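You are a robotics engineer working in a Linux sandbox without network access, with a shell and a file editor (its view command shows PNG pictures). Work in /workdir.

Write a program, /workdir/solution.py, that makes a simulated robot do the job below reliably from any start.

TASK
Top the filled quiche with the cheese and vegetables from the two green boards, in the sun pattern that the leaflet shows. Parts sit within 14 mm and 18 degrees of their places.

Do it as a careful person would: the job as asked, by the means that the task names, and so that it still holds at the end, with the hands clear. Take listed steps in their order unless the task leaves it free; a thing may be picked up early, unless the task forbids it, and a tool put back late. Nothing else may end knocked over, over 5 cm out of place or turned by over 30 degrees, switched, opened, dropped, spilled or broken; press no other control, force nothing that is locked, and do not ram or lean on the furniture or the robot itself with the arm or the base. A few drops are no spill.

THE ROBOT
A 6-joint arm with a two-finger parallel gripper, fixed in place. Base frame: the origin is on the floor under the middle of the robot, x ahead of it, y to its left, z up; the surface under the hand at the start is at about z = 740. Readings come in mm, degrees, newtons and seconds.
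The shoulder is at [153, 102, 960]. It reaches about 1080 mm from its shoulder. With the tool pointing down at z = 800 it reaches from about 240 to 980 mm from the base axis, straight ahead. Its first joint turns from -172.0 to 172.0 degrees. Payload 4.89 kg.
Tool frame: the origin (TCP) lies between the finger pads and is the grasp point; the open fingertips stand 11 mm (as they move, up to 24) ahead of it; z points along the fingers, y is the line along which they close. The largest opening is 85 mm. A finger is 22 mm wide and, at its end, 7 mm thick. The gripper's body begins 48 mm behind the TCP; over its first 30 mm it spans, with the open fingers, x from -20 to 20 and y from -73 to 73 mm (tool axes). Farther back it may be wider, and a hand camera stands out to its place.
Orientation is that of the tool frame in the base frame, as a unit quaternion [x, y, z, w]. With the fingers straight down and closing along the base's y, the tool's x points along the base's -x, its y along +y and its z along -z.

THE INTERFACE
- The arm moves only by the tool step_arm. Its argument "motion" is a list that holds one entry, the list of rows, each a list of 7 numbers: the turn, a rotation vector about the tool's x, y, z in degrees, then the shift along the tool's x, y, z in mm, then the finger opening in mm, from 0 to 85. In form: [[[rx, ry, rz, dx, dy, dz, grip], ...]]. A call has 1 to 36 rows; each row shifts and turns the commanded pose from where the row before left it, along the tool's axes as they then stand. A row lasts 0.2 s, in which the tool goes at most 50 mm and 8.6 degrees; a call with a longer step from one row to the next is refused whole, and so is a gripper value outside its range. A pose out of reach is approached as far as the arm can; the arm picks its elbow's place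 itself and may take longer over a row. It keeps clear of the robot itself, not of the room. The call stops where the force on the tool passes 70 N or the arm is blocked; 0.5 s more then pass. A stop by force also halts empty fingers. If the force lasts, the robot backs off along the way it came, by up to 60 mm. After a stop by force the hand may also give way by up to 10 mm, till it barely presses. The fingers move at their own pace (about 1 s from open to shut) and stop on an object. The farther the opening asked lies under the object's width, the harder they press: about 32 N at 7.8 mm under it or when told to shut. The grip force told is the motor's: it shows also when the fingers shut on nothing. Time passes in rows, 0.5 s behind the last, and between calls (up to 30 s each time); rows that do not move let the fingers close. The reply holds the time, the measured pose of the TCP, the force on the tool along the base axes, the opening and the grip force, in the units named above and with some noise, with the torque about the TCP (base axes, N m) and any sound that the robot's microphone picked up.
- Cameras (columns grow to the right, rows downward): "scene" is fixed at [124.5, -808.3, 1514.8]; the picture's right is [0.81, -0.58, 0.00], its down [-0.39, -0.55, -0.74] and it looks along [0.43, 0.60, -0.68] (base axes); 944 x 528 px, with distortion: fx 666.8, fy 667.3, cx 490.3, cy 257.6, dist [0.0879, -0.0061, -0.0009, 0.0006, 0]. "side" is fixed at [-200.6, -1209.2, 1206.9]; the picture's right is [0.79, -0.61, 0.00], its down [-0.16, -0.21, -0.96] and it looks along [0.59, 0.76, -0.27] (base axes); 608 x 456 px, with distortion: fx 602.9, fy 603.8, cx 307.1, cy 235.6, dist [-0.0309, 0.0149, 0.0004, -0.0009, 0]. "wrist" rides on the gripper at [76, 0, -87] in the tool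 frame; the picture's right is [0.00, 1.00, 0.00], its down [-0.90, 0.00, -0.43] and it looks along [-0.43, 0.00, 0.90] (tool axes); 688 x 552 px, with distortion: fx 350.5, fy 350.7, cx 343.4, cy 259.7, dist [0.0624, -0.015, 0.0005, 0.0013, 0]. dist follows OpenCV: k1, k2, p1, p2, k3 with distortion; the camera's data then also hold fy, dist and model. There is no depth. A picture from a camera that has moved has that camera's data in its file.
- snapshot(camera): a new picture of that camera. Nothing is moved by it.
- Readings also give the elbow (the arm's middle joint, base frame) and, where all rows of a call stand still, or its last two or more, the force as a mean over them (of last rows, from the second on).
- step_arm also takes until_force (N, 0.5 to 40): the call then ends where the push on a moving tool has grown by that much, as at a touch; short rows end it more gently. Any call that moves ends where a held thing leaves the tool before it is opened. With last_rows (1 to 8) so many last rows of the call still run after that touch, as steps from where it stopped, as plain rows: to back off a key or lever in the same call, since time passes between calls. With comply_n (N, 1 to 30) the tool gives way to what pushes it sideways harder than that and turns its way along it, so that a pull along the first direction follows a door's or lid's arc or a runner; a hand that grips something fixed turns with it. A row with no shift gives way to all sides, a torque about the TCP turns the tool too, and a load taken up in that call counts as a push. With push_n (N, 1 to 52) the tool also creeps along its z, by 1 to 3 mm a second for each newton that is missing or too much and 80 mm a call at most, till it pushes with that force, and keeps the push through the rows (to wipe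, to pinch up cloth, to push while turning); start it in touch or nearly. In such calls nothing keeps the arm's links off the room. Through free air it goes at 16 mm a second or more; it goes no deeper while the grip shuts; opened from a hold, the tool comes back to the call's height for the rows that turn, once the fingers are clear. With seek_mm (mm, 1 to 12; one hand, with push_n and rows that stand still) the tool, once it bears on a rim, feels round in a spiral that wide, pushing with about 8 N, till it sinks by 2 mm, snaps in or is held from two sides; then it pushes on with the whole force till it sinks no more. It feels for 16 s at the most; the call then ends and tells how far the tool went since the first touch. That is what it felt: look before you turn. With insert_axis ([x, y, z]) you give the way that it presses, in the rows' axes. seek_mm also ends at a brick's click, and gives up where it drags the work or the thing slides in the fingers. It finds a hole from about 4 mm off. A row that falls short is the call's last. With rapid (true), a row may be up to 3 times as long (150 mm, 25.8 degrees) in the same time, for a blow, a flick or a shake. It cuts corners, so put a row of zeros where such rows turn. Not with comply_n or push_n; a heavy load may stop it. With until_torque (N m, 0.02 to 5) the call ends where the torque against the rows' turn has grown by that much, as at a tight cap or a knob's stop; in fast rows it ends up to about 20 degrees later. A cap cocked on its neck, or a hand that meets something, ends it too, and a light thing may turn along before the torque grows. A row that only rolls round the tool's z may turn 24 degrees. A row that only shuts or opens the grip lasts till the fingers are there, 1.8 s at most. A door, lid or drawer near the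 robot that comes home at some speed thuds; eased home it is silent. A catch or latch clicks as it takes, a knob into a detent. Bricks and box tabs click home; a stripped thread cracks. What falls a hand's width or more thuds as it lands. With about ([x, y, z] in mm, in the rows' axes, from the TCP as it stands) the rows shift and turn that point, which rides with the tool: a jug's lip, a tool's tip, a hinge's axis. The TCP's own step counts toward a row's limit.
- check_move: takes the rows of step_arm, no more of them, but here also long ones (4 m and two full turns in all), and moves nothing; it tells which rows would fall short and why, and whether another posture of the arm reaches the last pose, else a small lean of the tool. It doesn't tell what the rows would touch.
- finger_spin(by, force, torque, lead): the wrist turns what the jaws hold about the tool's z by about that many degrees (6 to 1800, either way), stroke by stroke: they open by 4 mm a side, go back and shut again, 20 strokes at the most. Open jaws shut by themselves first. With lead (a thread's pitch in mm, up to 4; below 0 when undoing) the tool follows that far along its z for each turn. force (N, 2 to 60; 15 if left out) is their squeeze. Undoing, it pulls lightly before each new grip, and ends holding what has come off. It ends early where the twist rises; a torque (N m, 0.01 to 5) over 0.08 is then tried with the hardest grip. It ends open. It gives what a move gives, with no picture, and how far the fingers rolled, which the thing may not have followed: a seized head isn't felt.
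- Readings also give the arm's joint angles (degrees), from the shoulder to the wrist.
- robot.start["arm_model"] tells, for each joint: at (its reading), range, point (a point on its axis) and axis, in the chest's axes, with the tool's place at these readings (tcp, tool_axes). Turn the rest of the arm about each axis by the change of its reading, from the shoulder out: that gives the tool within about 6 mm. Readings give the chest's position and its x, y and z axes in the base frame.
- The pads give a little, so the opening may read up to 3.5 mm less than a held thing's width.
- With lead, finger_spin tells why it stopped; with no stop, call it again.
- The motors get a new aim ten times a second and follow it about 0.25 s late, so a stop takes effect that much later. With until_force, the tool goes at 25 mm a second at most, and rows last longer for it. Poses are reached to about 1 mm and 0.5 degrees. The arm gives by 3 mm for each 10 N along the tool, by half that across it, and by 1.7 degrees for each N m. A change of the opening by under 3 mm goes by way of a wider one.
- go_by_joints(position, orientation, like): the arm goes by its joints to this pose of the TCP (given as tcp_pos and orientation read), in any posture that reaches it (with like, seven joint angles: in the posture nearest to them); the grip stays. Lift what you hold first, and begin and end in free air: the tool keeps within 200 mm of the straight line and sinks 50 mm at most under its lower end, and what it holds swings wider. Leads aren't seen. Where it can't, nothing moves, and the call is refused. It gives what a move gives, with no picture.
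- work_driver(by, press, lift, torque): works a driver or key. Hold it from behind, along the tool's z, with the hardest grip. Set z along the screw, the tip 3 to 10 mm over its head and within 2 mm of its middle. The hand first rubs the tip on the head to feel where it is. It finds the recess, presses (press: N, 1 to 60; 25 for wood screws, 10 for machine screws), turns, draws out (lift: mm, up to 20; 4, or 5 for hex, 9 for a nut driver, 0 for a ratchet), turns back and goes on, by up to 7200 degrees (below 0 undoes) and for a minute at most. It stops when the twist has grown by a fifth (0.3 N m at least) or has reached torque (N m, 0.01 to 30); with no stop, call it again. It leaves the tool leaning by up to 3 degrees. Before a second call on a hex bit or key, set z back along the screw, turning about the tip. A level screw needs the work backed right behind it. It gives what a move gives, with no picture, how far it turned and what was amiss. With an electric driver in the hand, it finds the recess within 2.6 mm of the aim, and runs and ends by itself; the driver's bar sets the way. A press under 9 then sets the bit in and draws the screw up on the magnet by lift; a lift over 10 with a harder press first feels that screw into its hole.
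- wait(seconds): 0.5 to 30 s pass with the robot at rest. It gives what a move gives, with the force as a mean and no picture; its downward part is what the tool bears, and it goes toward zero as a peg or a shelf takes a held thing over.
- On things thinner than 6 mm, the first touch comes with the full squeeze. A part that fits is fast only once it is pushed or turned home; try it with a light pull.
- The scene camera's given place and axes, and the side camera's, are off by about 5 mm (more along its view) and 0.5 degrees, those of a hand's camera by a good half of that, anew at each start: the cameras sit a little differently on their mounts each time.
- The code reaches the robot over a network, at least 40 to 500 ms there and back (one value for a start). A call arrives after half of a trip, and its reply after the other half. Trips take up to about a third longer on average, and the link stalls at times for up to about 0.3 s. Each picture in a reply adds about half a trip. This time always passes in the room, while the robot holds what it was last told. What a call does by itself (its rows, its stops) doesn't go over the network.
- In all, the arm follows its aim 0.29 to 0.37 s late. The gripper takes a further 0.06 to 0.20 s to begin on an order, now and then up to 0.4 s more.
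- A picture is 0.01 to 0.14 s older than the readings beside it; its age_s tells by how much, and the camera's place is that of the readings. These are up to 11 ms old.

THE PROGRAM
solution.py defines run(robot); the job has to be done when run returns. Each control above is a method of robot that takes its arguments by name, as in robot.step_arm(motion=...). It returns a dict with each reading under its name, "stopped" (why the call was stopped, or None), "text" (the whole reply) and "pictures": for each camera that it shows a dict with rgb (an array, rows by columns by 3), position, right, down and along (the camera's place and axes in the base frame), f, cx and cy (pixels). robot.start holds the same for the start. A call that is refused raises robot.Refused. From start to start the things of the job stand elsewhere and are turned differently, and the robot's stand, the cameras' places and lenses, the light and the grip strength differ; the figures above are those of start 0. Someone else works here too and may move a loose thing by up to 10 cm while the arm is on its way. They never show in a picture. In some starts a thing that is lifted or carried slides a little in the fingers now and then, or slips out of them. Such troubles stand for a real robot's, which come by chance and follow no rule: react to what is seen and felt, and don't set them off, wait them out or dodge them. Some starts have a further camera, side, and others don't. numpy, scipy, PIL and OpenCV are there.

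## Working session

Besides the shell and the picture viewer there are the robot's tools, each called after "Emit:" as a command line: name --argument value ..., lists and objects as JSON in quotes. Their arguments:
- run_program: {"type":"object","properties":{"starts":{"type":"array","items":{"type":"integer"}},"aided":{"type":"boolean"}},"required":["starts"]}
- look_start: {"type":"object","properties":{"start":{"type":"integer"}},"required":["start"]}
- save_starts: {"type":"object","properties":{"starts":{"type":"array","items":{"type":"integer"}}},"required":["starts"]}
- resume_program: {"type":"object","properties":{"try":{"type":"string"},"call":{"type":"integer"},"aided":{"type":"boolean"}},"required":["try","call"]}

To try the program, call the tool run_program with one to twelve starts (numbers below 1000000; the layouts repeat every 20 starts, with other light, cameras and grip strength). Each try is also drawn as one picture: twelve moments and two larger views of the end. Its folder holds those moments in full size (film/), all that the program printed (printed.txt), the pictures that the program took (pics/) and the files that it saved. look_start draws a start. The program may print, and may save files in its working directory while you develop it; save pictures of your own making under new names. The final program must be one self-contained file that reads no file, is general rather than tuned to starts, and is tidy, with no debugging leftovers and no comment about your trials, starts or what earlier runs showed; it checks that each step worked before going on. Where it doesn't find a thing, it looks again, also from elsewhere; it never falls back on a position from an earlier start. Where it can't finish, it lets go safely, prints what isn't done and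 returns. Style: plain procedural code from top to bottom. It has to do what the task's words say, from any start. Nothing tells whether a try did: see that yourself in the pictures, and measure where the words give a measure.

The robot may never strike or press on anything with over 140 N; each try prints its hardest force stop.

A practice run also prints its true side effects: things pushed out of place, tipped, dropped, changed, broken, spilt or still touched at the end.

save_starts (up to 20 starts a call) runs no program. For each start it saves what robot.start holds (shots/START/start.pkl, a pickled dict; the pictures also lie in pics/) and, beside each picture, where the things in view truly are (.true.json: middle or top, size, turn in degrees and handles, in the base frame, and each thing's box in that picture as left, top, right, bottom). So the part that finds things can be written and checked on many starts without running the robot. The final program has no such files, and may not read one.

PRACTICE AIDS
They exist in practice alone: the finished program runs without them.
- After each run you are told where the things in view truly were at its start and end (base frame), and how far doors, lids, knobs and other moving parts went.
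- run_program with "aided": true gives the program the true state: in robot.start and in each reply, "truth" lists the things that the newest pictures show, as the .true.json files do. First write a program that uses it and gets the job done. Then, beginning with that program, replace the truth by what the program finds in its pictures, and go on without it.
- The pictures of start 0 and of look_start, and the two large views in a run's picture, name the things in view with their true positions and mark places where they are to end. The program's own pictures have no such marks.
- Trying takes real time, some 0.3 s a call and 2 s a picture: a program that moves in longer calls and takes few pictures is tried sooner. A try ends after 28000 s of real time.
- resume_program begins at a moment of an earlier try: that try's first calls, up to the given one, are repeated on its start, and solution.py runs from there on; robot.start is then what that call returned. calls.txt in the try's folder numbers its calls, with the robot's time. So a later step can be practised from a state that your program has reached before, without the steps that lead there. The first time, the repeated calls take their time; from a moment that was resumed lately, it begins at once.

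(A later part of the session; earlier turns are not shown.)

```bash
cd /workdir; wc -l src/*.py; cat src/a_base.py src/b_see.py
```

```text
  135 src/a_base.py
  369 src/b_see.py
  226 src/c_plan.py
   67 src/d_move.py
  373 src/e_job.py
   41 src/z_dev.py
 1211 total
"""Tops the quiche in the sun pattern of the leaflet. Lengths are in mm, angles in degrees."""
from types import SimpleNamespace as Record

import cv2
import numpy as np
from scipy import ndimage
from scipy.spatial.transform import Rotation

# Length, width and thickness of the things.
SIZE = {
    'aubergine': (56, 56, 10), 'cheese': (42, 42, 10), 'courgette': (31, 31, 10),
    'pepper': (64, 13, 9), 'tomato': (52, 52, 9), 'olive': (16.6, 16.6, 8),
    'board': (300, 205, 9), 'dish': (250, 250, 29), 'leaflet': (297, 420, 1),
}
COUNT = {'aubergine': 1, 'cheese': 1, 'courgette': 1, 'pepper': 5, 'tomato': 5, 'olive': 5}
# Things that are known by a pale face, and how far inside their outline that face ends.
FACE_INSET = {'aubergine': 1.4, 'cheese': 4.1, 'courgette': 1.0, 'dish': 4.0, 'leaflet': 0.0}
# Per kind, in the leaflet's order: distance from the middle, bearing of the first, height over the filling.
PATTERN = {'aubergine': (0, 0, 0), 'cheese': (0, 0, 10), 'courgette': (0, 0, 20),
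           'pepper': (70.5, 36, 0), 'tomato': (76.5, 0, 0), 'olive': (77, 0, 9)}
LOOKOUT_Z = 1050.0
FACE_ONLY = ('aubergine', 'courgette', 'dish', 'leaflet')
TABLE_Z = 740.0
BOARD_Z = TABLE_Z + SIZE['board'][2]
FILLING_Z = TABLE_Z + 22.5
LEVELS = (TABLE_Z, BOARD_Z, FILLING_Z, FILLING_Z + 10, FILLING_Z + 20)    # what a part may lie flat on
LEVEL = (20, 20, 10, 0.05, 0.05, 30)    # the doubt about a thing that is known to lie level
CRUST_RADIUS = 113
LEAFLET_SLOPE = 56.5
X, Y, Z = np.eye(3)

# The arm: where its first two axes meet, how far it stretches from there, and the tool pointing down.
SHOULDER = np.array([60.0, 0.0, 960.0])
STRETCH = 812
DOWN = np.diag([-1.0, 1.0, -1.0])
# Balls (x, y, z, radius in the tool frame) that enclose the gripper's body, its camera and the flange.
BODY = np.array([(0, 0, -80, 40), (0, 50, -62, 27), (0, -50, -62, 27), (0, 0, -120, 45), (0, 0, -160, 45),
                 (0, 0, -200, 48), (0, 0, -245, 52), (0, 0, -280, 48), (85, 0, -100, 26), (55, 0, -120, 25),
                 (-38, 0, -106, 28)], float)
SQUEEZE = 6     # how far under a part's width the fingers are told to shut
RELEASE = 6     # how far over it they open to let go
HOVER = 30      # how far over a grip the hand stops to look


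# ---------------------------------------------------------------- geometry

def turn(vector):
    """Rotation matrix (or matrices) for a rotation vector in degrees."""
    return Rotation.from_rotvec(np.radians(vector)).as_matrix()


def turn_vector(matrix):
    return np.degrees(Rotation.from_matrix(matrix).as_rotvec())


def length(v):
    return np.linalg.norm(v, axis=-1)


def unit(v):
    return v / np.maximum(length(v), 1e-9)[..., None]


def ramp(value, low, high):
    return np.clip((value - low) / (high - low), 0, 1)


def heading(angle):
    return np.array([np.cos(np.radians(angle)), np.sin(np.radians(angle)), 0.0])


def bearing(v):
    return np.degrees(np.arctan2(v[..., 1], v[..., 0]))


def tilt(R):
    return np.degrees(np.arccos(np.clip(R[..., 2, 2], -1, 1)))


def grid(*axes):
    return np.stack(np.meshgrid(*axes, indexing='ij'), -1).reshape(-1, len(axes)).astype(float)


def outline(kind):
    """Points round a thing's plan view, anticlockwise, with their outward normals."""
    long, wide, _ = SIZE[kind]
    if kind == 'pepper':    # bowed toward -y, both ends cut at the same slant
        s = np.linspace(-1, 1, 40)
        corners = np.r_[np.c_[31.2 * s - 1, 5.6 * abs(s) ** 2.5 - 6.7], np.c_[1 - 31.2 * s, 1.6 * s * s + 5.5]]
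    elif long == wide:
        corners = np.array([heading(a)[:2] for a in range(360)]) * long / 2
    else:
        corners = np.array([(-1, -1), (1, -1), (1, 1), (-1, 1)]) * (long / 2, wide / 2)
    corners = np.r_[corners, corners[:1]]
    along = np.r_[0, np.cumsum(length(np.diff(corners, axis=0)))]
    fine = np.arange(0, along[-1], 0.1)
    points = np.c_[np.interp(fine, along, corners[:, 0]), np.interp(fine, along, corners[:, 1]), 0 * fine]
    points = ndimage.gaussian_filter1d(points, 70 if kind == 'board' else 6, axis=0, mode='wrap')
    normals = unit(np.cross(np.roll(points, -1, 0) - np.roll(points, 1, 0), Z))
    progress = np.cumsum(max(40 / len(fine), 0.008) + 3 * length(normals - np.roll(normals, 1, 0)))
    keep = np.searchsorted(progress, np.arange(progress[-1] - 0.5))
    return points[keep], normals[keep]


def solid(kind):
    """Surface points and normals of a thing: its outline, drawn out to its thickness with round edges."""
    points, normals = outline(kind)
    bevel = {'olive': 3.5, 'pepper': 2.2, 'tomato': 1.8, 'leaflet': 0.5}.get(kind, 1.0)
    rise = np.radians(np.r_[np.arange(-90, 91, 7.5), 0, 0])[:, None, None]
    level = np.r_[np.sign(rise[:-2, 0, 0]), -0.7, 0.7][:, None, None]
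    facing = np.cos(rise) * normals + np.sin(rise) * Z
    surface = points + bevel * (facing - normals) + level * (SIZE[kind][2] / 2 - bevel) * Z
    return Record(rim=points, rim_normals=normals, points=surface.reshape(-1, 3), normals=facing.reshape(-1, 3))


SHAPE = {kind: solid(kind) for kind in SIZE}


def thing(kind, p, R=np.eye(3), quality=0.0):
    return Record(kind=kind, p=np.array(p, float), R=R, quality=quality, tries=0)


def surest(items):
    return max(items, key=lambda item: item.quality)


def without(items, item):
    return [other for other in items if other is not item]


def tip(opening):
    """How far the fingertips stand ahead of the TCP."""
    return np.interp(opening, (0, 20, 30, 40, 50, 60, 70, 85), (24, 24, 23.4, 22.2, 20.8, 18.7, 16.1, 10.8))


# ---------------------------------------------------------------- pictures

def make_view(picture, tool_p, tool_R, opening, mount):
    """A wrist picture with its camera, its colour features and the mask of what the hand leaves free."""
    axes = np.array([picture['right'], picture['down'], picture['along']], float).T
    logs = np.log(cv2.GaussianBlur(picture['rgb'].astype(np.float32), (0, 0), 0.6) + 6)
    view = Record(p=tool_p + tool_R @ mount, R=Rotation.from_matrix(axes).as_matrix(),
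                  focal=np.array([picture['f'], picture['fy']]), centre=np.array([picture['cx'], picture['cy']]),
                  lens=picture['dist'], maps={},
                  colour=np.dstack([logs[..., 0] - logs[..., 1], logs[..., 1] - logs[..., 2], logs.mean(-1)]))
    view.free = np.ones(logs.shape[:2], np.uint8)
    view.free[-36:] = 0
    for side in (-1, 1):
        pad = grid((-12, 12), (opening / 2 - 0.7, opening / 2 + 9), (tip(opening) + 0.7, tip(opening) - 38))
        back = grid((-12, 12), (opening / 2 + 16,), (tip(opening) - 8,))
        links = grid((-20, 20), (opening / 2 - 2, opening / 2 + 36), (tip(opening) - 38,))
        for piece in (np.r_[pad, back], np.r_[links, grid((-20, 20), (4, 75), (-50,))]):
            blot(view.free, view, (piece * (1, side, 1)) @ tool_R.T + tool_p)
    return view


def blot(image, view, points):
    """Sets the image to 0 where it shows the hull of the points."""
    cv2.fillConvexPoly(image, cv2.convexHull(project(view, points).astype(np.int32)), 0)


def project(view, points):
    local = (points - view.p) @ view.R
    flat = local[..., :2] / np.maximum(local[..., 2:], 1)
    x, y = flat[..., 0], flat[..., 1]
    k1, k2, p1, p2, _ = view.lens
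    r2 = np.minimum(x * x + y * y, 2.0)
    skew = np.stack([2 * p1 * x * y + p2 * (r2 + 2 * x * x), p1 * (r2 + 2 * y * y) + 2 * p2 * x * y], -1)
    return np.clip((flat * (1 + r2 * (k1 + r2 * k2))[..., None] + skew) * view.focal + view.centre, -3000, 3000)


def sample(view, image, points):
    """The image's values where the points (rows by columns by 3) appear; NaN outside the picture."""
    pixels = project(view, points).astype(np.float32)
    return cv2.remap(image, pixels, None, cv2.INTER_LINEAR, borderValue=np.nan)


def wood_colour(views):
    """The table's colour, against which all other colours are judged."""
    colours = np.concatenate([view.colour[::4, ::4][view.free[::4, ::4] > 0] for view in views])
    red, yellow, light = colours.T
    return np.median(colours[(red > 0.12) & (red < 0.5) & (yellow > 0.15) & (yellow < 0.8) & (light > 4.2)], axis=0)


def likeness(job, view, kind):
    """How much each pixel looks like the kind, from 0 to 1; NaN where the hand is in the way."""
    if kind not in view.maps:
        red, yellow, light = np.moveaxis(view.colour - job.wood, -1, 0)
        if kind == 'tomato':
            score = ramp(red, 0.12, 0.45) * ramp(-yellow, -1.0, -0.6)
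        elif kind == 'pepper':
            score = ramp(yellow, 0.15, 0.8) * ramp(-red, -0.5, -0.3)
        elif kind == 'olive':
            score = (ramp(-yellow - 0.17 * np.minimum(light + 0.6, 0), 0.15, 0.33) * ramp(yellow, -0.55, -0.45)
                     * ramp(red, -0.38, -0.26) * ramp(-red, -0.4, -0.15) * ramp(-light, -0.3, 0.0))
        elif kind == 'board':
            score = ramp(-red, 0.2, 0.36) * ramp(-red - yellow, 0.3, 0.45) * ramp(yellow, -0.42, -0.3)
        elif kind == 'table':
            score = ramp(red, -0.13, -0.07) * ramp(yellow, -0.22, -0.14)
        elif kind in ('cheese', 'leaflet'):
            score = ramp(-yellow, 0.05, 0.32) * ramp(light, -0.6, -0.2) * ramp(red, -0.38, -0.27)
        else:
            score = (ramp(-red, 0.02, 0.1) * ramp(light, -0.7, 0.0) * ramp(red + yellow, -0.52, -0.4)
                     * ramp(-yellow, -0.6, -0.4))
        if kind in ('tomato', 'pepper'):    # a highlight next to the colour belongs to it, but the filling doesn't
            usual = cv2.medianBlur(np.uint8(40 * view.colour[..., 2]), 41) / np.float32(40)
            shine = ramp(view.colour[..., 2] - usual, 0.1, 0.3) * cv2.dilate(ramp(score, 0.3, 0.7), np.ones((11, 11)))
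            blot(shine, view, job.dish.p + SHAPE['dish'].rim + SIZE['dish'][2] / 2 * Z)
            score = np.maximum(score, shine * ramp(-yellow, -0.6, -0.3))
        if kind in ('tomato', 'pepper', 'olive'):
            score = cv2.morphologyEx(score, cv2.MORPH_CLOSE, cv2.getStructuringElement(cv2.MORPH_ELLIPSE, (9, 9)))
        view.maps[kind] = np.where(view.free > 0, score, np.nan).astype(np.float32)
    return view.maps[kind]


# ---------------------------------------------------------------- fitting shapes to pictures

def contour(item, view):
    """Points on the thing that make its edge in this view, and the directions straight out of that edge."""
    shape = SHAPE[item.kind]
    eye = (view.p - item.p) @ item.R
    grazing = (abs((unit(eye - shape.points) * shape.normals).sum(1)) < 0.066) & (item.kind not in FACE_ONLY)
    points, normals = shape.points[grazing], shape.normals[grazing]
    if item.kind in FACE_INSET:
        face = shape.rim - FACE_INSET[item.kind] * shape.rim_normals + np.sign(eye[2]) * SIZE[item.kind][2] / 2 * Z
        points = np.r_[points, face]
        normals = np.r_[normals, unit(np.cross(np.cross(Z, shape.rim_normals), eye - face)) * np.sign(eye[2])]
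    return points @ item.R.T + item.p, normals @ item.R.T


def edge_offsets(view, image, points, normals, reach):
    """For each point: how far along its normal the image falls off, how sharply, and whether it is in view."""
    steps = np.linspace(-reach - 1, reach + 1, 41)
    profile = sample(view, image, points[:, None] + steps[:, None] * normals[:, None])
    seen = np.isfinite(profile).all(1)
    pixel = length(points.mean(0) - view.p) / view.focal[0] / (steps[1] - steps[0])
    drop = -ndimage.gaussian_filter1d(np.nan_to_num(profile), max(0.7, pixel), axis=1, order=1, mode='nearest')
    drop *= 3.5 * max(0.7, pixel)
    best = np.clip((drop * (1 - 0.5 * (steps / steps[-1]) ** 2)).argmax(1), 1, len(steps) - 2)
    before, peak, after = (drop[np.arange(len(best)), best + k] for k in (-1, 0, 1))
    between = np.clip(0.5 * (after - before) / np.maximum(2 * peak - before - after, 1e-6), -1, 1)
    return steps[best] + between * (steps[1] - steps[0]), ramp(peak, 0.05, 0.4) * seen, seen


def fit(job, guess, views, reaches=(6, 4, 3, 2, 1.5, 1.5), doubt=(20, 20, 10, 30, 30, 30)):
    """Shifts and turns the guess till its edges meet those in the views.

    doubt tells how far off the guess may be, along and about x, y and z. The result's quality
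    is the share of its edge that the pictures confirm, times the share of its face with its colour."""
    item = thing(guess.kind, guess.p, guess.R)
    stiffness = np.diag(4 / np.square(doubt))
    for reach in reaches:
        rows, offsets, weights, faces = [], [], [], []
        for view in views:
            image = likeness(job, view, item.kind)
            points, normals = contour(item, view)
            offset, strength, seen = edge_offsets(view, image, points, normals, reach)
            blur = max(length(item.p - view.p) / view.focal[0], reach / 3)
            rows.append(np.c_[normals, np.radians(np.cross(points - item.p, normals))][seen])
            offsets.append(offset[seen])
            weights.append((strength / (1 + (offset / (1.5 * blur)) ** 4))[seen])
            across = sample(view, image, points + np.multiply.outer((-2.5, 1, 2, 3), normals))
            faces.append(np.nan_to_num(across[0] - across[1:].min(0))[seen])
        rows, offsets, weights, faces = map(np.concatenate, (rows, offsets, weights, faces))
        if len(rows) < 15:
            return thing(guess.kind, guess.p, guess.R)
        gone = np.r_[item.p - guess.p, turn_vector(item.R @ guess.R.T)]
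        step = np.linalg.solve(rows.T * weights @ rows + stiffness, rows.T @ (weights * offsets) - stiffness @ gone)
        item.p, item.R = item.p + step[:3], turn(step[3:]) @ item.R
        item.quality = float(weights.mean() * ramp(faces.mean(), 0.05, 0.55))
    return item


def resting_ways(kind):
    """The turns in which a part that points along x may lie on a level ground."""
    if kind == 'pepper':
        return [turn(end * Z) @ turn(roll * X) for roll in (0, 180, 90, -90) for end in (0, 180)]
    return [np.eye(3)] + [turn(90 * heading(a)) for a in range(0, 180, 45) if kind == 'olive']


def end_misfit(job, strip, views):
    """How far the two ends of a pepper strip differ in shape from what each view shows."""
    misfits = []
    for view in views:
        points, normals = contour(strip, view)
        offset, _, seen = edge_offsets(view, likeness(job, view, strip.kind), points, normals, 3)
        along = (points - strip.p) @ strip.R[:, 0]
        for end in (along > 22, along < -22):
            if end.sum() > 7 and seen[end].all():
                shift = np.linalg.lstsq(normals[end], offset[end], rcond=0.05)[0]
                misfits.append(np.minimum(abs(offset[end] - normals[end] @ shift), 2).mean())
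    return np.mean(misfits or [1.0])


def best_fit(job, guess, views):
    """Fits the part in each way that it may rest or lean, and returns the way that the pictures bear out best."""
    kind, level = guess.kind, turn(bearing(guess.R[:, 0]) * Z)
    rests = resting_ways(kind)
    leans = rests if kind == 'pepper' else [turn(30 * heading(a)) for a in range(0, 360, 72)]
    rest = surest(fit(job, thing(kind, guess.p, level @ way), views, doubt=LEVEL) for way in rests)
    lean = surest(fit(job, start, views) for start in [thing(kind, guess.p, level @ way) for way in leans] + [rest, guess])
    underside = rest.p[2] + (SHAPE[kind].points @ rest.R[2]).min()
    borne = np.abs(underside - np.array(LEVELS)).min() < 2.5
    best = lean if lean.quality > rest.quality + (0.12 if borne else 0.0) else rest
    if kind == 'pepper':    # only the slant of its ends tells which face is up
        twin = fit(job, thing(kind, best.p, best.R @ turn(180 * Y)), views, (2, 2, 1.5), (3, 3, 1, 0.5, 0.5, 3))
        twin.quality = best.quality
        m = [round(end_misfit(job, strip, views), 2) for strip in (best, twin)]  # DEV
        best = min(best, twin, key=lambda strip: end_misfit(job, strip, views) - 0.02 * strip.R[2, 2])
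        job.margin = m  # DEV
    elif best.R[2, 2] < 0:
        best.R = best.R @ turn(180 * X)
    best.dbg=(rest.quality,lean.quality,borne)  # DEV
    return best


def find_mount(picture, tool_p, tool_R, opening):
    """The camera's true place on the hand, from where the open fingers stand against a bright ground."""
    mount = (picture['position'] - tool_p) @ tool_R
    inner, end, spread = opening / 2, tip(opening), np.linspace(0, 1, 6)
    edges = ((grid((8.8,), inner + 1.5 + 3.5 * spread, (end,)), Y, Z),
             (grid(11 * spread - 5, (inner + 0.1,), (end,)), X, -Y),
             (grid((-11,), (inner + 0.4,), end - 5 - 15 * spread), Z, -Y))
    for reach in (9, 6, 3, 2, 2):
        view = make_view(picture, tool_p, tool_R, opening, mount)
        dark = 1 - ramp(np.exp(view.colour[..., 2]), 50, 170)
        rows, offsets = [], []
        for mirror in ((1, 1, 1), (1, -1, 1)):
            for points, along, outward in edges:
                normals = unit(np.cross(along, points * mirror - mount))
                normals *= np.sign(normals @ (outward * mirror))[:, None]
                found = edge_offsets(view, dark, (points * mirror) @ tool_R.T + tool_p, normals @ tool_R.T, reach)
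                rows.append(normals.mean(0))
                offsets.append(np.median(found[0]))
        mount = mount - np.linalg.lstsq(np.array(rows), offsets, rcond=None)[0]
    return mount, float(np.abs(offsets).max())


# ---------------------------------------------------------------- finding things

def gap(item, points, upward=1.0):
    """Distance from the thing to the points, below 0 inside it. Height over its face counts upward-fold."""
    x, y, z = np.moveaxis((points - item.p) @ item.R, -1, 0)
    long, wide, thick = np.array(SIZE[item.kind]) / 2
    if item.kind == 'leaflet':    # with its prop, a wedge that ends under its top edge
        slope = np.radians(LEAFLET_SLOPE)
        return np.maximum.reduce([z, abs(y) - wide, abs(x) - long, (x - long) * np.cos(slope) - z * np.sin(slope) - 25])
    if item.kind == 'pepper':
        s = np.minimum(abs(x) / long, 1)
        side = np.maximum.reduce([abs(x) - long, y - 5.5 - 1.4 * s * s, 5.6 * s ** 2.5 - 6.7 - y])
    elif long == wide:
        side = np.hypot(x, y) - long
    else:
        side = np.maximum(abs(x) - long, abs(y) - wide)
    distance = corner(side, upward * (abs(z) - thick))
    if item.kind == 'dish':
        hollow = corner(side + long - CRUST_RADIUS, upward * (FILLING_Z - item.p[2] - z))
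        distance = np.maximum(distance, -hollow)
    return distance


def corner(a, b):
    """Distance from the overlap of two regions that meet at a right angle, given the distances from each."""
    return np.hypot(np.maximum(a, 0), np.maximum(b, 0)) + np.minimum(np.maximum(a, b), 0)


def floor_plan(centre, half, step):
    """A level grid of points round the centre, rows along x and columns along y."""
    xs, ys = (np.arange(-(h // step), h // step + 1) * step for h in half)
    return grid(xs, ys, (0,)).reshape(len(xs), len(ys), 3) + centre


def sightings(job, view, kind, plan):
    """Places on the plan where the view shows a patch of the kind's colour and outline, the likeliest first."""
    step, shape, inset = plan[1, 0, 0] - plan[0, 0, 0], SHAPE[kind], FACE_INSET.get(kind, -1.5)
    patch = sample(view, likeness(job, view, kind), plan)
    inner, outer = np.nan_to_num(patch), cv2.erode(np.nan_to_num(patch, nan=0.5), np.ones((3, 3)))
    span = int(SIZE[kind][1] / step) | 1
    cells = np.argwhere(cv2.blur(inner, (span, span)) > 0.25)
    yaws = np.arange(0, 360, 12) if kind == 'pepper' else np.zeros(1)
    scores = np.zeros((len(yaws), len(cells)))
    for score, yaw in zip(scores, yaws):
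        for image, offset, sign in ((inner, -max(inset, 0) - 1.7 * step, 1), (outer, step - inset, -1)):
            ring = np.round((shape.rim + offset * shape.rim_normals)[::2] @ turn(-yaw * Z) / step).astype(int)
            for i, j, _ in ring:
                score += sign * image.take((cells[:, 0] + i) * image.shape[1] + cells[:, 1] + j, mode='clip') / len(ring)
    best = np.zeros(patch.shape)
    best[tuple(cells.T)] = scores.max(0)
    peaks = ((best > 0.3) & (best == ndimage.maximum_filter(best, span)))[tuple(cells.T)]
    found = [thing(kind, plan[i, j], turn(yaws[score.argmax()] * Z), score.max())
             for (i, j), score in zip(cells[peaks], scores.T[peaks])]
    return sorted(found, key=lambda item: -item.quality)


def in_sight(job, eyes, point):
    """Whether neither the leaflet nor the dish stands between the eyes and the point."""
    lines = point + 4 * Z + np.multiply.outer(np.linspace(0, 1, 50) ** 2, eyes - point)
    return (gap(job.leaflet, lines).min(0) > 3) & (gap(job.dish, lines).min(0) > 0)


def shows(job, view, item):
    """Whether the view has a clear sight of the thing's middle."""
    pixel = sample(view, likeness(job, view, item.kind), item.p[None, None])
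    return np.isfinite(pixel).all() and in_sight(job, view.p, item.p)


def on_table(job, point):
    """Whether the point is over the table, and not in the dark seam along the walls."""
    local = ((point - job.table.p) @ job.table.R)[:2]
    return (local > -job.table.half - 4).all() and (local < job.table.half - 15).all()


def same_part(a, b):
    return a.kind == b.kind and (gap(a, b.p) < 3 or length(a.p - b.p) < 12)


def spot(job, views, kind, centre, half):
    """The parts of one kind that the views show in an area, the surest first."""
    plan = floor_plan(centre * (1, 1, 0), half, 1.5)
    plan[..., 2] = BOARD_Z + 18 * ramp(-length((plan - job.dish.p)[..., :2]), -150, -115)
    seeds = []
    for view in views:
        seeds += [seed for seed in sightings(job, view, kind, plan)
                  if on_table(job, seed.p) and shows(job, view, seed)][:COUNT[kind] + 3]
    found = []
    for seed in sorted(seeds, key=lambda item: -item.quality):
        if any(same_part(item, seed) and item.quality > 0.7 for item in found):
            continue
        near = sorted((view for view in views if shows(job, view, seed)), key=lambda view: length(view.p - seed.p))[:3]
        starts = [thing(kind, seed.p, seed.R @ way) for way in resting_ways(kind)[:2 if kind == 'pepper' else None]]
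        item = surest(fit(job, start, near, (6, 4, 3, 2), (20, 20, 1.5, 10, 10, 20)) for start in starts)
        if item.quality > 0.35 and on_table(job, item.p) and TABLE_Z - 5 < item.p[2] < FILLING_Z + 45:
            found.append(item)
    parts = []
    for item in sorted(found, key=lambda item: -item.quality):
        if not any(same_part(part, item) for part in parts):
            parts.append(item)
    return parts


def spot_dish(job, views):
    plan = floor_plan(np.array([700, 0, FILLING_Z + 7]), (400, 700), 4.0)
    seeds = [seed for view in views for seed in sightings(job, view, 'dish', plan)[:2]]
    fits = [refit(job, thing('dish', (*seed.p[:2], TABLE_Z + SIZE['dish'][2] / 2)), views) for seed in seeds]
    return max((item for item in fits if item.quality > 0.4), key=lambda item: item.quality, default=None)


def refit(job, item, views):
    """Fits a thing that can only slide and turn on the table."""
    return fit(job, item, views, (12, 8, 5, 4, 4), (5, 5, 0.02, 0.02, 0.02, 2))


def mosaic(job, views, kind, plan):
    """The mean likeness of the plan's points over the views that show them."""
    patches = np.array([sample(view, likeness(job, view, kind), plan) for view in views])
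    return np.nansum(patches, axis=0) / np.maximum(np.isfinite(patches).sum(0), 1)


def regions(mask, plan):
    """The points of each connected region of the mask, the largest region first."""
    labels, count = ndimage.label(ndimage.binary_opening(mask, iterations=2))
    return [plan[labels == k] for k in np.argsort(-np.bincount(labels.ravel())[1:])[:3] + 1]


def rectangle(points):
    """Middle, axes (x away from the robot) and half sides of the tightest rectangle round the points."""
    middle, _, angle = cv2.minAreaRect(points[:, :2].astype(np.float32))
    R = turn(((angle + 45) % 90 - 45) * Z)
    return Record(p=np.r_[middle, TABLE_Z], R=R, half=np.ptp(points @ R, axis=0)[:2] / 2)


def spot_boards(job, views):
    plan = floor_plan(np.r_[job.dish.p[:2], BOARD_Z], (500, 700), 2.0)
    boxes = [rectangle(points) for points in regions(mosaic(job, views, 'board', plan) > 0.5, plan)]
    guesses = [thing('board', box.p + SIZE['board'][2] / 2 * Z, box.R @ turn(90 * box.half.argmax() * Z))
               for box in boxes if np.abs(2 * np.sort(box.half)[::-1] - SIZE['board'][:2]).max() < 25]
    return [refit(job, guess, views) for guess in guesses]


def spot_table(job, views):
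    plan = floor_plan(np.r_[job.dish.p[:2], TABLE_Z], (700, 900), 2.0)
    wood = [points for points in regions(mosaic(job, views, 'table', plan) > 0.5, plan)
            if length(points - job.dish.p).min() < 300]
    return rectangle(np.concatenate(wood)) if wood else None


def spot_leaflet(job, views):
    """The leaflet, from its lower edge: the near border of the big white patch behind the dish."""
    plan = floor_plan(np.r_[job.dish.p[:2] + (280, 0), TABLE_Z], (150, 400), 2.0)
    rise = SIZE['leaflet'][0] / 2 * np.array([np.cos(np.radians(LEAFLET_SLOPE)), 0, np.sin(np.radians(LEAFLET_SLOPE))])
    white = ndimage.binary_closing(mosaic(job, views, 'leaflet', plan) > 0.5, iterations=3)
    for points in regions(white, plan)[:1]:
        yaw = min(range(-35, 36), key=lambda a: np.ptp(np.sort(points @ heading(a))[10:1000]))
        R = turn(yaw * Z)
        local = points @ R
        foot = np.sort(local[:, 0])[40]
        ends = local[local[:, 0] < foot + 12, 1]
        guess = thing('leaflet', R @ (np.array([foot, (ends.min() + ends.max()) / 2, TABLE_Z]) + rise),
                      R @ turn(-LEAFLET_SLOPE * Y))
        if abs(np.ptp(ends) - SIZE['leaflet'][1]) < 50:
            return refit(job, guess, views)
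    return None
```

```bash
cd /workdir; cat src/c_plan.py src/d_move.py
```

```text
# ---------------------------------------------------------------- room for the hand

def leaning(yaw, lean, toward):
    """Tool axes turned by yaw, with the fingers swung by lean from straight down toward a bearing."""
    return turn(lean * heading(toward - 90)) @ turn(yaw * Z) @ DOWN


def posture(p, R):
    """The arm for tool poses: its first and last joint, the wrist's two housings, and whether it gets there."""
    wrist = p - 242 * R[..., 2]
    radius = length((wrist - SHOULDER)[..., :2])
    first = np.radians(bearing(wrist - SHOULDER)) - np.arcsin(134 / np.maximum(radius, 135))
    across = np.stack([-np.sin(first), np.cos(first), 0 * first], -1)
    ahead = unit(np.cross(R[..., 2], across))
    housings = np.stack([wrist - 110 * ahead, wrist - 100 * ahead - 134 * across], -2)
    last = np.degrees(np.arctan2((ahead * R[..., 1]).sum(-1), -(ahead * R[..., 0]).sum(-1)))
    spare = np.minimum.reduce([STRETCH - length(housings[..., 1, :] - SHOULDER), radius - 310, 174 - abs(last)])
    return Record(first=np.degrees(first), last=last, housings=housings, spare=spare)


def finger_points(opening):
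    """Points on both fingers and their links in the tool frame, for one opening or for an array of them."""
    pad = np.r_[grid((-11, -5.5, 0, 5.5, 11), (0, 7.5), (0,)), grid((-11, 0, 11), (0, 7.5), (-7, -15, -25, -37))]
    links = [(x, 9.5 + 0.55 * (back - 7), -back) for x in (-8, 8) for back in (8, 16, 26, 38)]
    points = np.r_[pad, links, grid((-19, 19), (0, 30), (-48,))]
    points = points + np.stack([0 * opening, opening / 2, tip(opening)], -1)[..., None, :]
    return np.concatenate([points, points * (1, -1, 1)], -2)


def room_gap(job, points, parts, upward=1.0):
    """Distance from the points to the table, the walls behind and left of it, and all that stands on it."""
    walls = (job.table.half - ((points - job.table.p) @ job.table.R)[..., :2]).min(-1)
    distance = np.minimum(upward * (points[..., 2] - TABLE_Z), walls)
    for item in [job.dish, job.leaflet] + job.boards + parts:
        near = length(points - item.p) < length(np.array(SIZE[item.kind])) / 2 + 100
        distance[near] = np.minimum(distance[near], gap(item, points[near], upward))
    return distance


def placed(p, R, points):
    """Points given in the tool frame, for each of the tool poses."""
    return points @ np.swapaxes(R, -1, -2) + p[..., None, :]


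def body_gap(job, p, R):
    body = room_gap(job, placed(p, R, BODY[:, :3]), []) - BODY[:, 3]
    return np.minimum(body.min(-1), room_gap(job, posture(p, R).housings, []).min(-1) - 62)


def way_out(R):
    """The direction nearest to straight up in which the fingers slide off a part."""
    return unit(Z - R[..., 2:, 1] * R[..., 1])


def posture_cost(p, R):
    """Low for an upright hand well within reach, endless for a pose that the arm can't take."""
    arm, lean = posture(p, R), tilt(-R)
    slope = np.degrees(np.arcsin(np.minimum(abs(R[..., 2, 1]), 1)))
    fine = (arm.spare > 2) & (posture(p + HOVER * way_out(R), R).spare > 2) & (lean < 62) & (slope < 40)
    return np.where(fine, (lean / 22) ** 2 + (slope / 15) ** 2 + abs(arm.last) / 400, np.inf)


def crowding_cost(job, p, R, width, opening, parts):
    """Low where the fingers have room, both shut and on their way in or out, endless where they have none."""
    wide = placed(p, R, finger_points(opening))
    points = np.concatenate([placed(p, R, finger_points(width - 2)), wide, wide + 10 * way_out(R)[:, None]], 1)
    fingers, body = room_gap(job, points, parts, 2.5).min(1), body_gap(job, p, R)
    cost = 0.6 * np.maximum(3.5 - fingers, 0) ** 2 + 0.15 * np.maximum(20 - body, 0)
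    return np.where((fingers > -1.5) & (body > 5), cost, np.inf)


# ---------------------------------------------------------------- choosing a grip and a place

def pinches(kind):
    """Lines along which a part can be pinched: middle, direction, width, the face that a pad meets, and a cost."""
    long, _, thick = SIZE[kind]
    if kind != 'pepper':
        face = grid((-3, 0, 3), np.linspace(-0.45, 0.45, 9) * thick)
        return [(np.zeros(3), heading(a), long, face, 0) for a in range(0, 180, 15)]
    side = grid((-7, 0, 7), np.linspace(-4, 4, 9))
    lines = [(np.array([x, 0.004 * x * x - 0.5, 0]), heading(90 + 0.4 * x), 12.5 - 0.003 * x * x, side, abs(x) / 6)
             for x in (0, -8, 8, -16, 16, -23, 23)]
    end = grid((-3, 0, 3), np.linspace(-4, 4, 9))
    lines += [(3 * Y, heading(a), long, end, 2 + abs(a) / 5) for a in (0, 8, -8)]
    return lines + [(np.zeros(3), Z, thick, grid(np.linspace(-5, 5, 9), (-7, 0, 7)), 2)]


def grips(kind):
    """Tool poses in the part's frame that pinch it, with a cost for how little of it the pads cover."""
    found = []
    offsets = grid((-8, -4, 0, 4, 8), (0.2, 1.2, 2.2, 3.2, 4.2, 5.5, 7))    # of the pinch from the pad's tip
    for middle, line, width, face, cost in pinches(kind):
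        approach = -Z if line[2] == 0 else -X
        for closing in (line, -line):
            for pitch in range(-180, 180, 10):
                R = np.c_[np.cross(closing, approach), closing, approach] @ turn(pitch * Y)
                on_pad = (np.c_[face[:, 0], 0 * face[:, 0], face[:, 1]] @ turn(pitch * Y))[:, ::2]
                across, inward = offsets[:, :1] + on_pad[:, 0], offsets[:, 1:] - on_pad[:, 1]
                cover = (ramp(11 - abs(across), -0.5, 0.5) * ramp(inward, -0.5, 0.5)).mean(1)
                for (aside, depth), share in zip(offsets[cover > 0.35], cover[cover > 0.35]):
                    found.append((middle - R @ (aside, 0, tip(width - 2) - depth), R, width,
                                  cost + 10 * (1 - share) + abs(aside) / 10))
    p, R, width, cost = map(np.array, zip(*found))
    return Record(p=p, R=R, width=width, cost=cost)


GRIPS = {kind: grips(kind) for kind in COUNT}


def goal_set(kind, places):
    """All the poses in which a part may be let go, from (place, way it lies, turns about z, heights, cost)."""
    goals = []
    for point, way, yaws, drops, cost in places:
        for R in [way] + ([way @ turn(180 * X)] if kind != 'pepper' else []):
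            rest = -(SHAPE[kind].points @ R[2]).min()
            goals += [(point + (rest + drop) * Z, turn(yaw * Z) @ R, cost + drop, drop)
                      for yaw in yaws for drop in drops]
    p, R, cost, drop = map(np.array, zip(*goals))
    return Record(p=p, R=R, cost=cost.astype(float), drop=drop)


def plan_place(job, goals, hold_p, hold_R, width, parts):
    """The best goal for a part that is held with the tool at this pose in the part's frame."""
    p, R = goals.p + goals.R @ hold_p, goals.R @ hold_R
    cost = goals.cost + posture_cost(p, R)
    best = None
    for batch in np.array_split(np.argsort(cost), 1 + len(cost) // 60):
        if cost[batch[0]] >= (best.cost if best else np.inf):
            break
        widths = np.full(len(batch), width)
        total = cost[batch] + 2 * crowding_cost(job, p[batch], R[batch], widths, widths + RELEASE, parts)
        k = batch[total.argmin()]
        if total.min() < (best.cost if best else np.inf):
            best = Record(p=p[k], R=R[k], part_p=goals.p[k] - goals.drop[k] * Z, part_R=goals.R[k],
                          drop=goals.drop[k], cost=total.min())
    return best


def plan_transfer(job, part, goals, parts):
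    """The best pair of a grip on the part and a goal for it, among the other parts; None if there is none."""
    options = GRIPS[part.kind]
    p, R = part.p + options.p @ part.R.T, part.R @ options.R
    # The least that the goal will cost, which depends on how far the hand has to lean there.
    ups, which = np.unique(goals.R[:, 2].round(2), axis=0, return_inverse=True)
    leans = np.degrees(np.arccos(np.clip(-options.R[..., 2] @ ups.T, -1, 1)))
    cheapest = [goals.cost[which.ravel() == k].min() for k in range(len(ups))]
    later = np.where(leans < 62, (leans / 22) ** 2 + cheapest, np.inf).min(1)
    rough = options.cost + posture_cost(p, R) + later
    order = np.argsort(rough)[:np.isfinite(rough).sum()]
    tips = placed(p[order], R[order], finger_points(options.width[order] - 2)[:, [0, 9, 46, 55]])
    order = order[room_gap(job, tips, []).min(1) > 0] if len(order) else order
    picks = []
    for start in range(0, len(order), 200):
        batch = order[start:start + 200]
        if len(picks) > 60 and rough[batch[0]] > sorted(picks)[60][0]:
            break
        for margin, extra in ((18, 0), (12, 0.8), (7, 2.5)):
            width = options.width[batch]
            total = rough[batch] + extra + crowding_cost(job, p[batch], R[batch], width, width + margin, parts)
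            picks += [(cost, k, margin) for cost, k in zip(total, batch) if np.isfinite(cost)]
    best, tried = None, set()
    for cost, k, margin in sorted(picks):
        if best and (cost >= best.cost or len(tried) > 25) or len(tried) > 200:
            break
        if k not in tried:
            tried.add(k)
            place = plan_place(job, goals, options.p[k], options.R[k], options.width[k], parts)
            if place and (not best or cost - later[k] + place.cost < best.cost):
                best = Record(p=p[k], R=R[k], width=options.width[k], opening=options.width[k] + margin,
                              place=place, cost=cost - later[k] + place.cost)
    return best


def plan_path(job, p, R, load):
    """Tool poses from here to the given one: the lowest arc that keeps the hand and its load clear."""
    ends = []
    for end_p, end_R in ((job.p, job.R), (p, R)):
        lean = unit(np.cross(-Z, end_R[:, 2])) * tilt(-end_R)
        arm = posture(end_p, end_R)
        yaw = bearing((turn(-lean) @ end_R @ DOWN)[:, 0])
        ends.append(np.r_[end_p, lean, yaw + 360 * np.round((arm.first - arm.last - yaw) / 360)])
    change = ends[1] - ends[0]
    count = int(max(length(change[:3]) / 12, (length(change[3:6]) + abs(change[6])) / 4)) + 12
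    t = np.linspace(0, 1, count)
    straight = ends[0] + t[:, None] * change
    turns = turn(straight[:, 3:6]) @ turn(straight[:, 6:] * Z) @ DOWN
    arc = np.minimum(1, 6 * np.minimum(t, 1 - t))[:, None]
    hand = np.r_[finger_points(np.float64(job.opening)), finger_points(np.float64(job.grip)), load]
    best, most = None, -np.inf
    for rise, pull in sorted(grid((0, 15, 30, 50, 80, 120, 180, 260), (0, 50, 120, 200)), key=sum):
        points = straight[:, :3] + arc * rise * Z - pull * np.sin(np.pi * t)[:, None] * X
        free = np.minimum(room_gap(job, placed(points, turns, hand), job.parts).min(1), body_gap(job, points, turns))
        wanted = np.minimum(10, np.minimum(free[0] + 40 * t, free[-1] + 40 * (1 - t)) - 1)
        reach = posture(points, turns).spare
        score = min((free - wanted).min(), reach.min() + 3 - min(reach[0], 0))
        if score > most:
            best, most = list(zip(points, turns)), score
        if score >= 0:
            break
    return best if most > -5 else None


def viewpoints(job, point, count):
    """Tool poses with open fingers from which the camera sees the point closely and from different sides."""
    toward = bearing(point - SHOULDER)
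    spots = np.array([(40, 80, 85), (40, -80, 85), (0, 0, 70), (70, 0, 80), (10, 70, 115), (10, -70, 115), (0, 0, 130)])
    turns = np.array([leaning(toward + yaw, lean, toward)
                      for yaw in (0, -45, 45, -90, 90) for lean in (0, 10, 20, 30, 40)])
    R = np.repeat(turns, len(spots), axis=0)
    p = point - (R @ np.tile(spots, (len(turns), 1))[..., None])[..., 0]
    eyes = p + R @ job.mount
    room = np.minimum(body_gap(job, p, R), room_gap(job, placed(p, R, finger_points(np.float64(85))), job.parts).min(1))
    rays = unit(eyes - point)
    slant = np.degrees(np.arccos(rays[:, 2]))
    cost = (posture_cost(p, R) + length(eyes - point) / 25 + np.maximum(slant - 38, 0) / 3
            + abs(posture(p, R).last) / 100 + np.where((room > 18) & in_sight(job, eyes, point), 0, np.inf))
    chosen = []
    for _ in range(count):
        apart = np.degrees(np.arccos(np.clip(rays @ rays[chosen].T, -1, 1))).min(1, initial=90)
        total = cost + np.maximum(45 - apart, 0) / 4
        if np.isfinite(total.min()):
            chosen.append(int(total.argmin()))
            cost[chosen[-1]] = np.inf
    return [(p[k], R[k]) for k in sorted(chosen, key=lambda k: length(p[k] - job.p))]


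# ---------------------------------------------------------------- moving

class Trouble(Exception):
    """A step did not work; the robot looks again and starts that part over."""


def note_readings(job, reply):
    job.p = np.array(reply['tcp_pos'], float)
    job.R = Rotation.from_quat(reply['orientation']).as_matrix()
    job.opening = float(np.clip(reply['opening'], 0, 85))


def follow(job, poses, pace=40, **options):
    """Takes the tool through the poses, at most pace mm a row. Returns why it stopped short, or None."""
    rows, p0, R0 = [], job.p, job.R
    for k, (p, R) in enumerate(poses):
        if k + 1 < len(poses) and length(poses[k + 1][0] - p0) < pace and length(turn_vector(R0.T @ poses[k + 1][1])) < 8:
            continue
        twist = turn_vector(R0.T @ R)
        count = int(max(length(p - p0) / pace, length(twist) / 8.2)) + 1
        for i in range(count):
            shift = (R0 @ turn(twist * i / count)).T @ (p - p0) / count
            rows.append([*map(float, twist / count), *map(float, shift), float(job.grip)])
        p0, R0 = p, R
    for start in range(0, len(rows), 36):
        reply = job.robot.step_arm(motion=[rows[start:start + 36]], **options)
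        note_readings(job, reply)
        if reply['stopped']:
            return reply['stopped']
    return None


def set_grip(job, opening):
    job.grip = min(85.0, max(0.0, float(opening)))
    note_readings(job, job.robot.step_arm(motion=[[[0, 0, 0, 0, 0, 0, job.grip]] * 2]))


def travel(job, p, R, load=np.zeros((0, 3))):
    """Goes to the pose through free air."""
    path = plan_path(job, p, R, load)
    if not path:
        raise Trouble('no free way for the hand')
    stopped = follow(job, path)
    if stopped or length(job.p - p) > 15:
        raise Trouble(f'the move ended early ({stopped})')


def lower(job, p, R, beyond=0.0):
    """Comes down on the pose from above, slowly at the end, and stops at a touch. Returns the height left."""
    up = way_out(R)
    follow(job, [(p + max((job.p - p) @ up, 8) * up, R)])
    if not follow(job, [(p + 7 * up, R)], pace=5, until_force=4):
        follow(job, [(p - beyond * up, R)], pace=1.5, until_force=3)
    if (job.p - p) @ up > 2.5:    # a real touch stops it again
        follow(job, [(p, R)], pace=1.5, until_force=3)
    return (job.p - p) @ up


def back_off(job, height):
    follow(job, [(job.p + height * way_out(job.R), job.R)], pace=10)


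def look(job):
    picture = job.robot.snapshot(camera='wrist')['pictures']['wrist']
    return make_view(picture, job.p, job.R, job.opening, job.mount)
```

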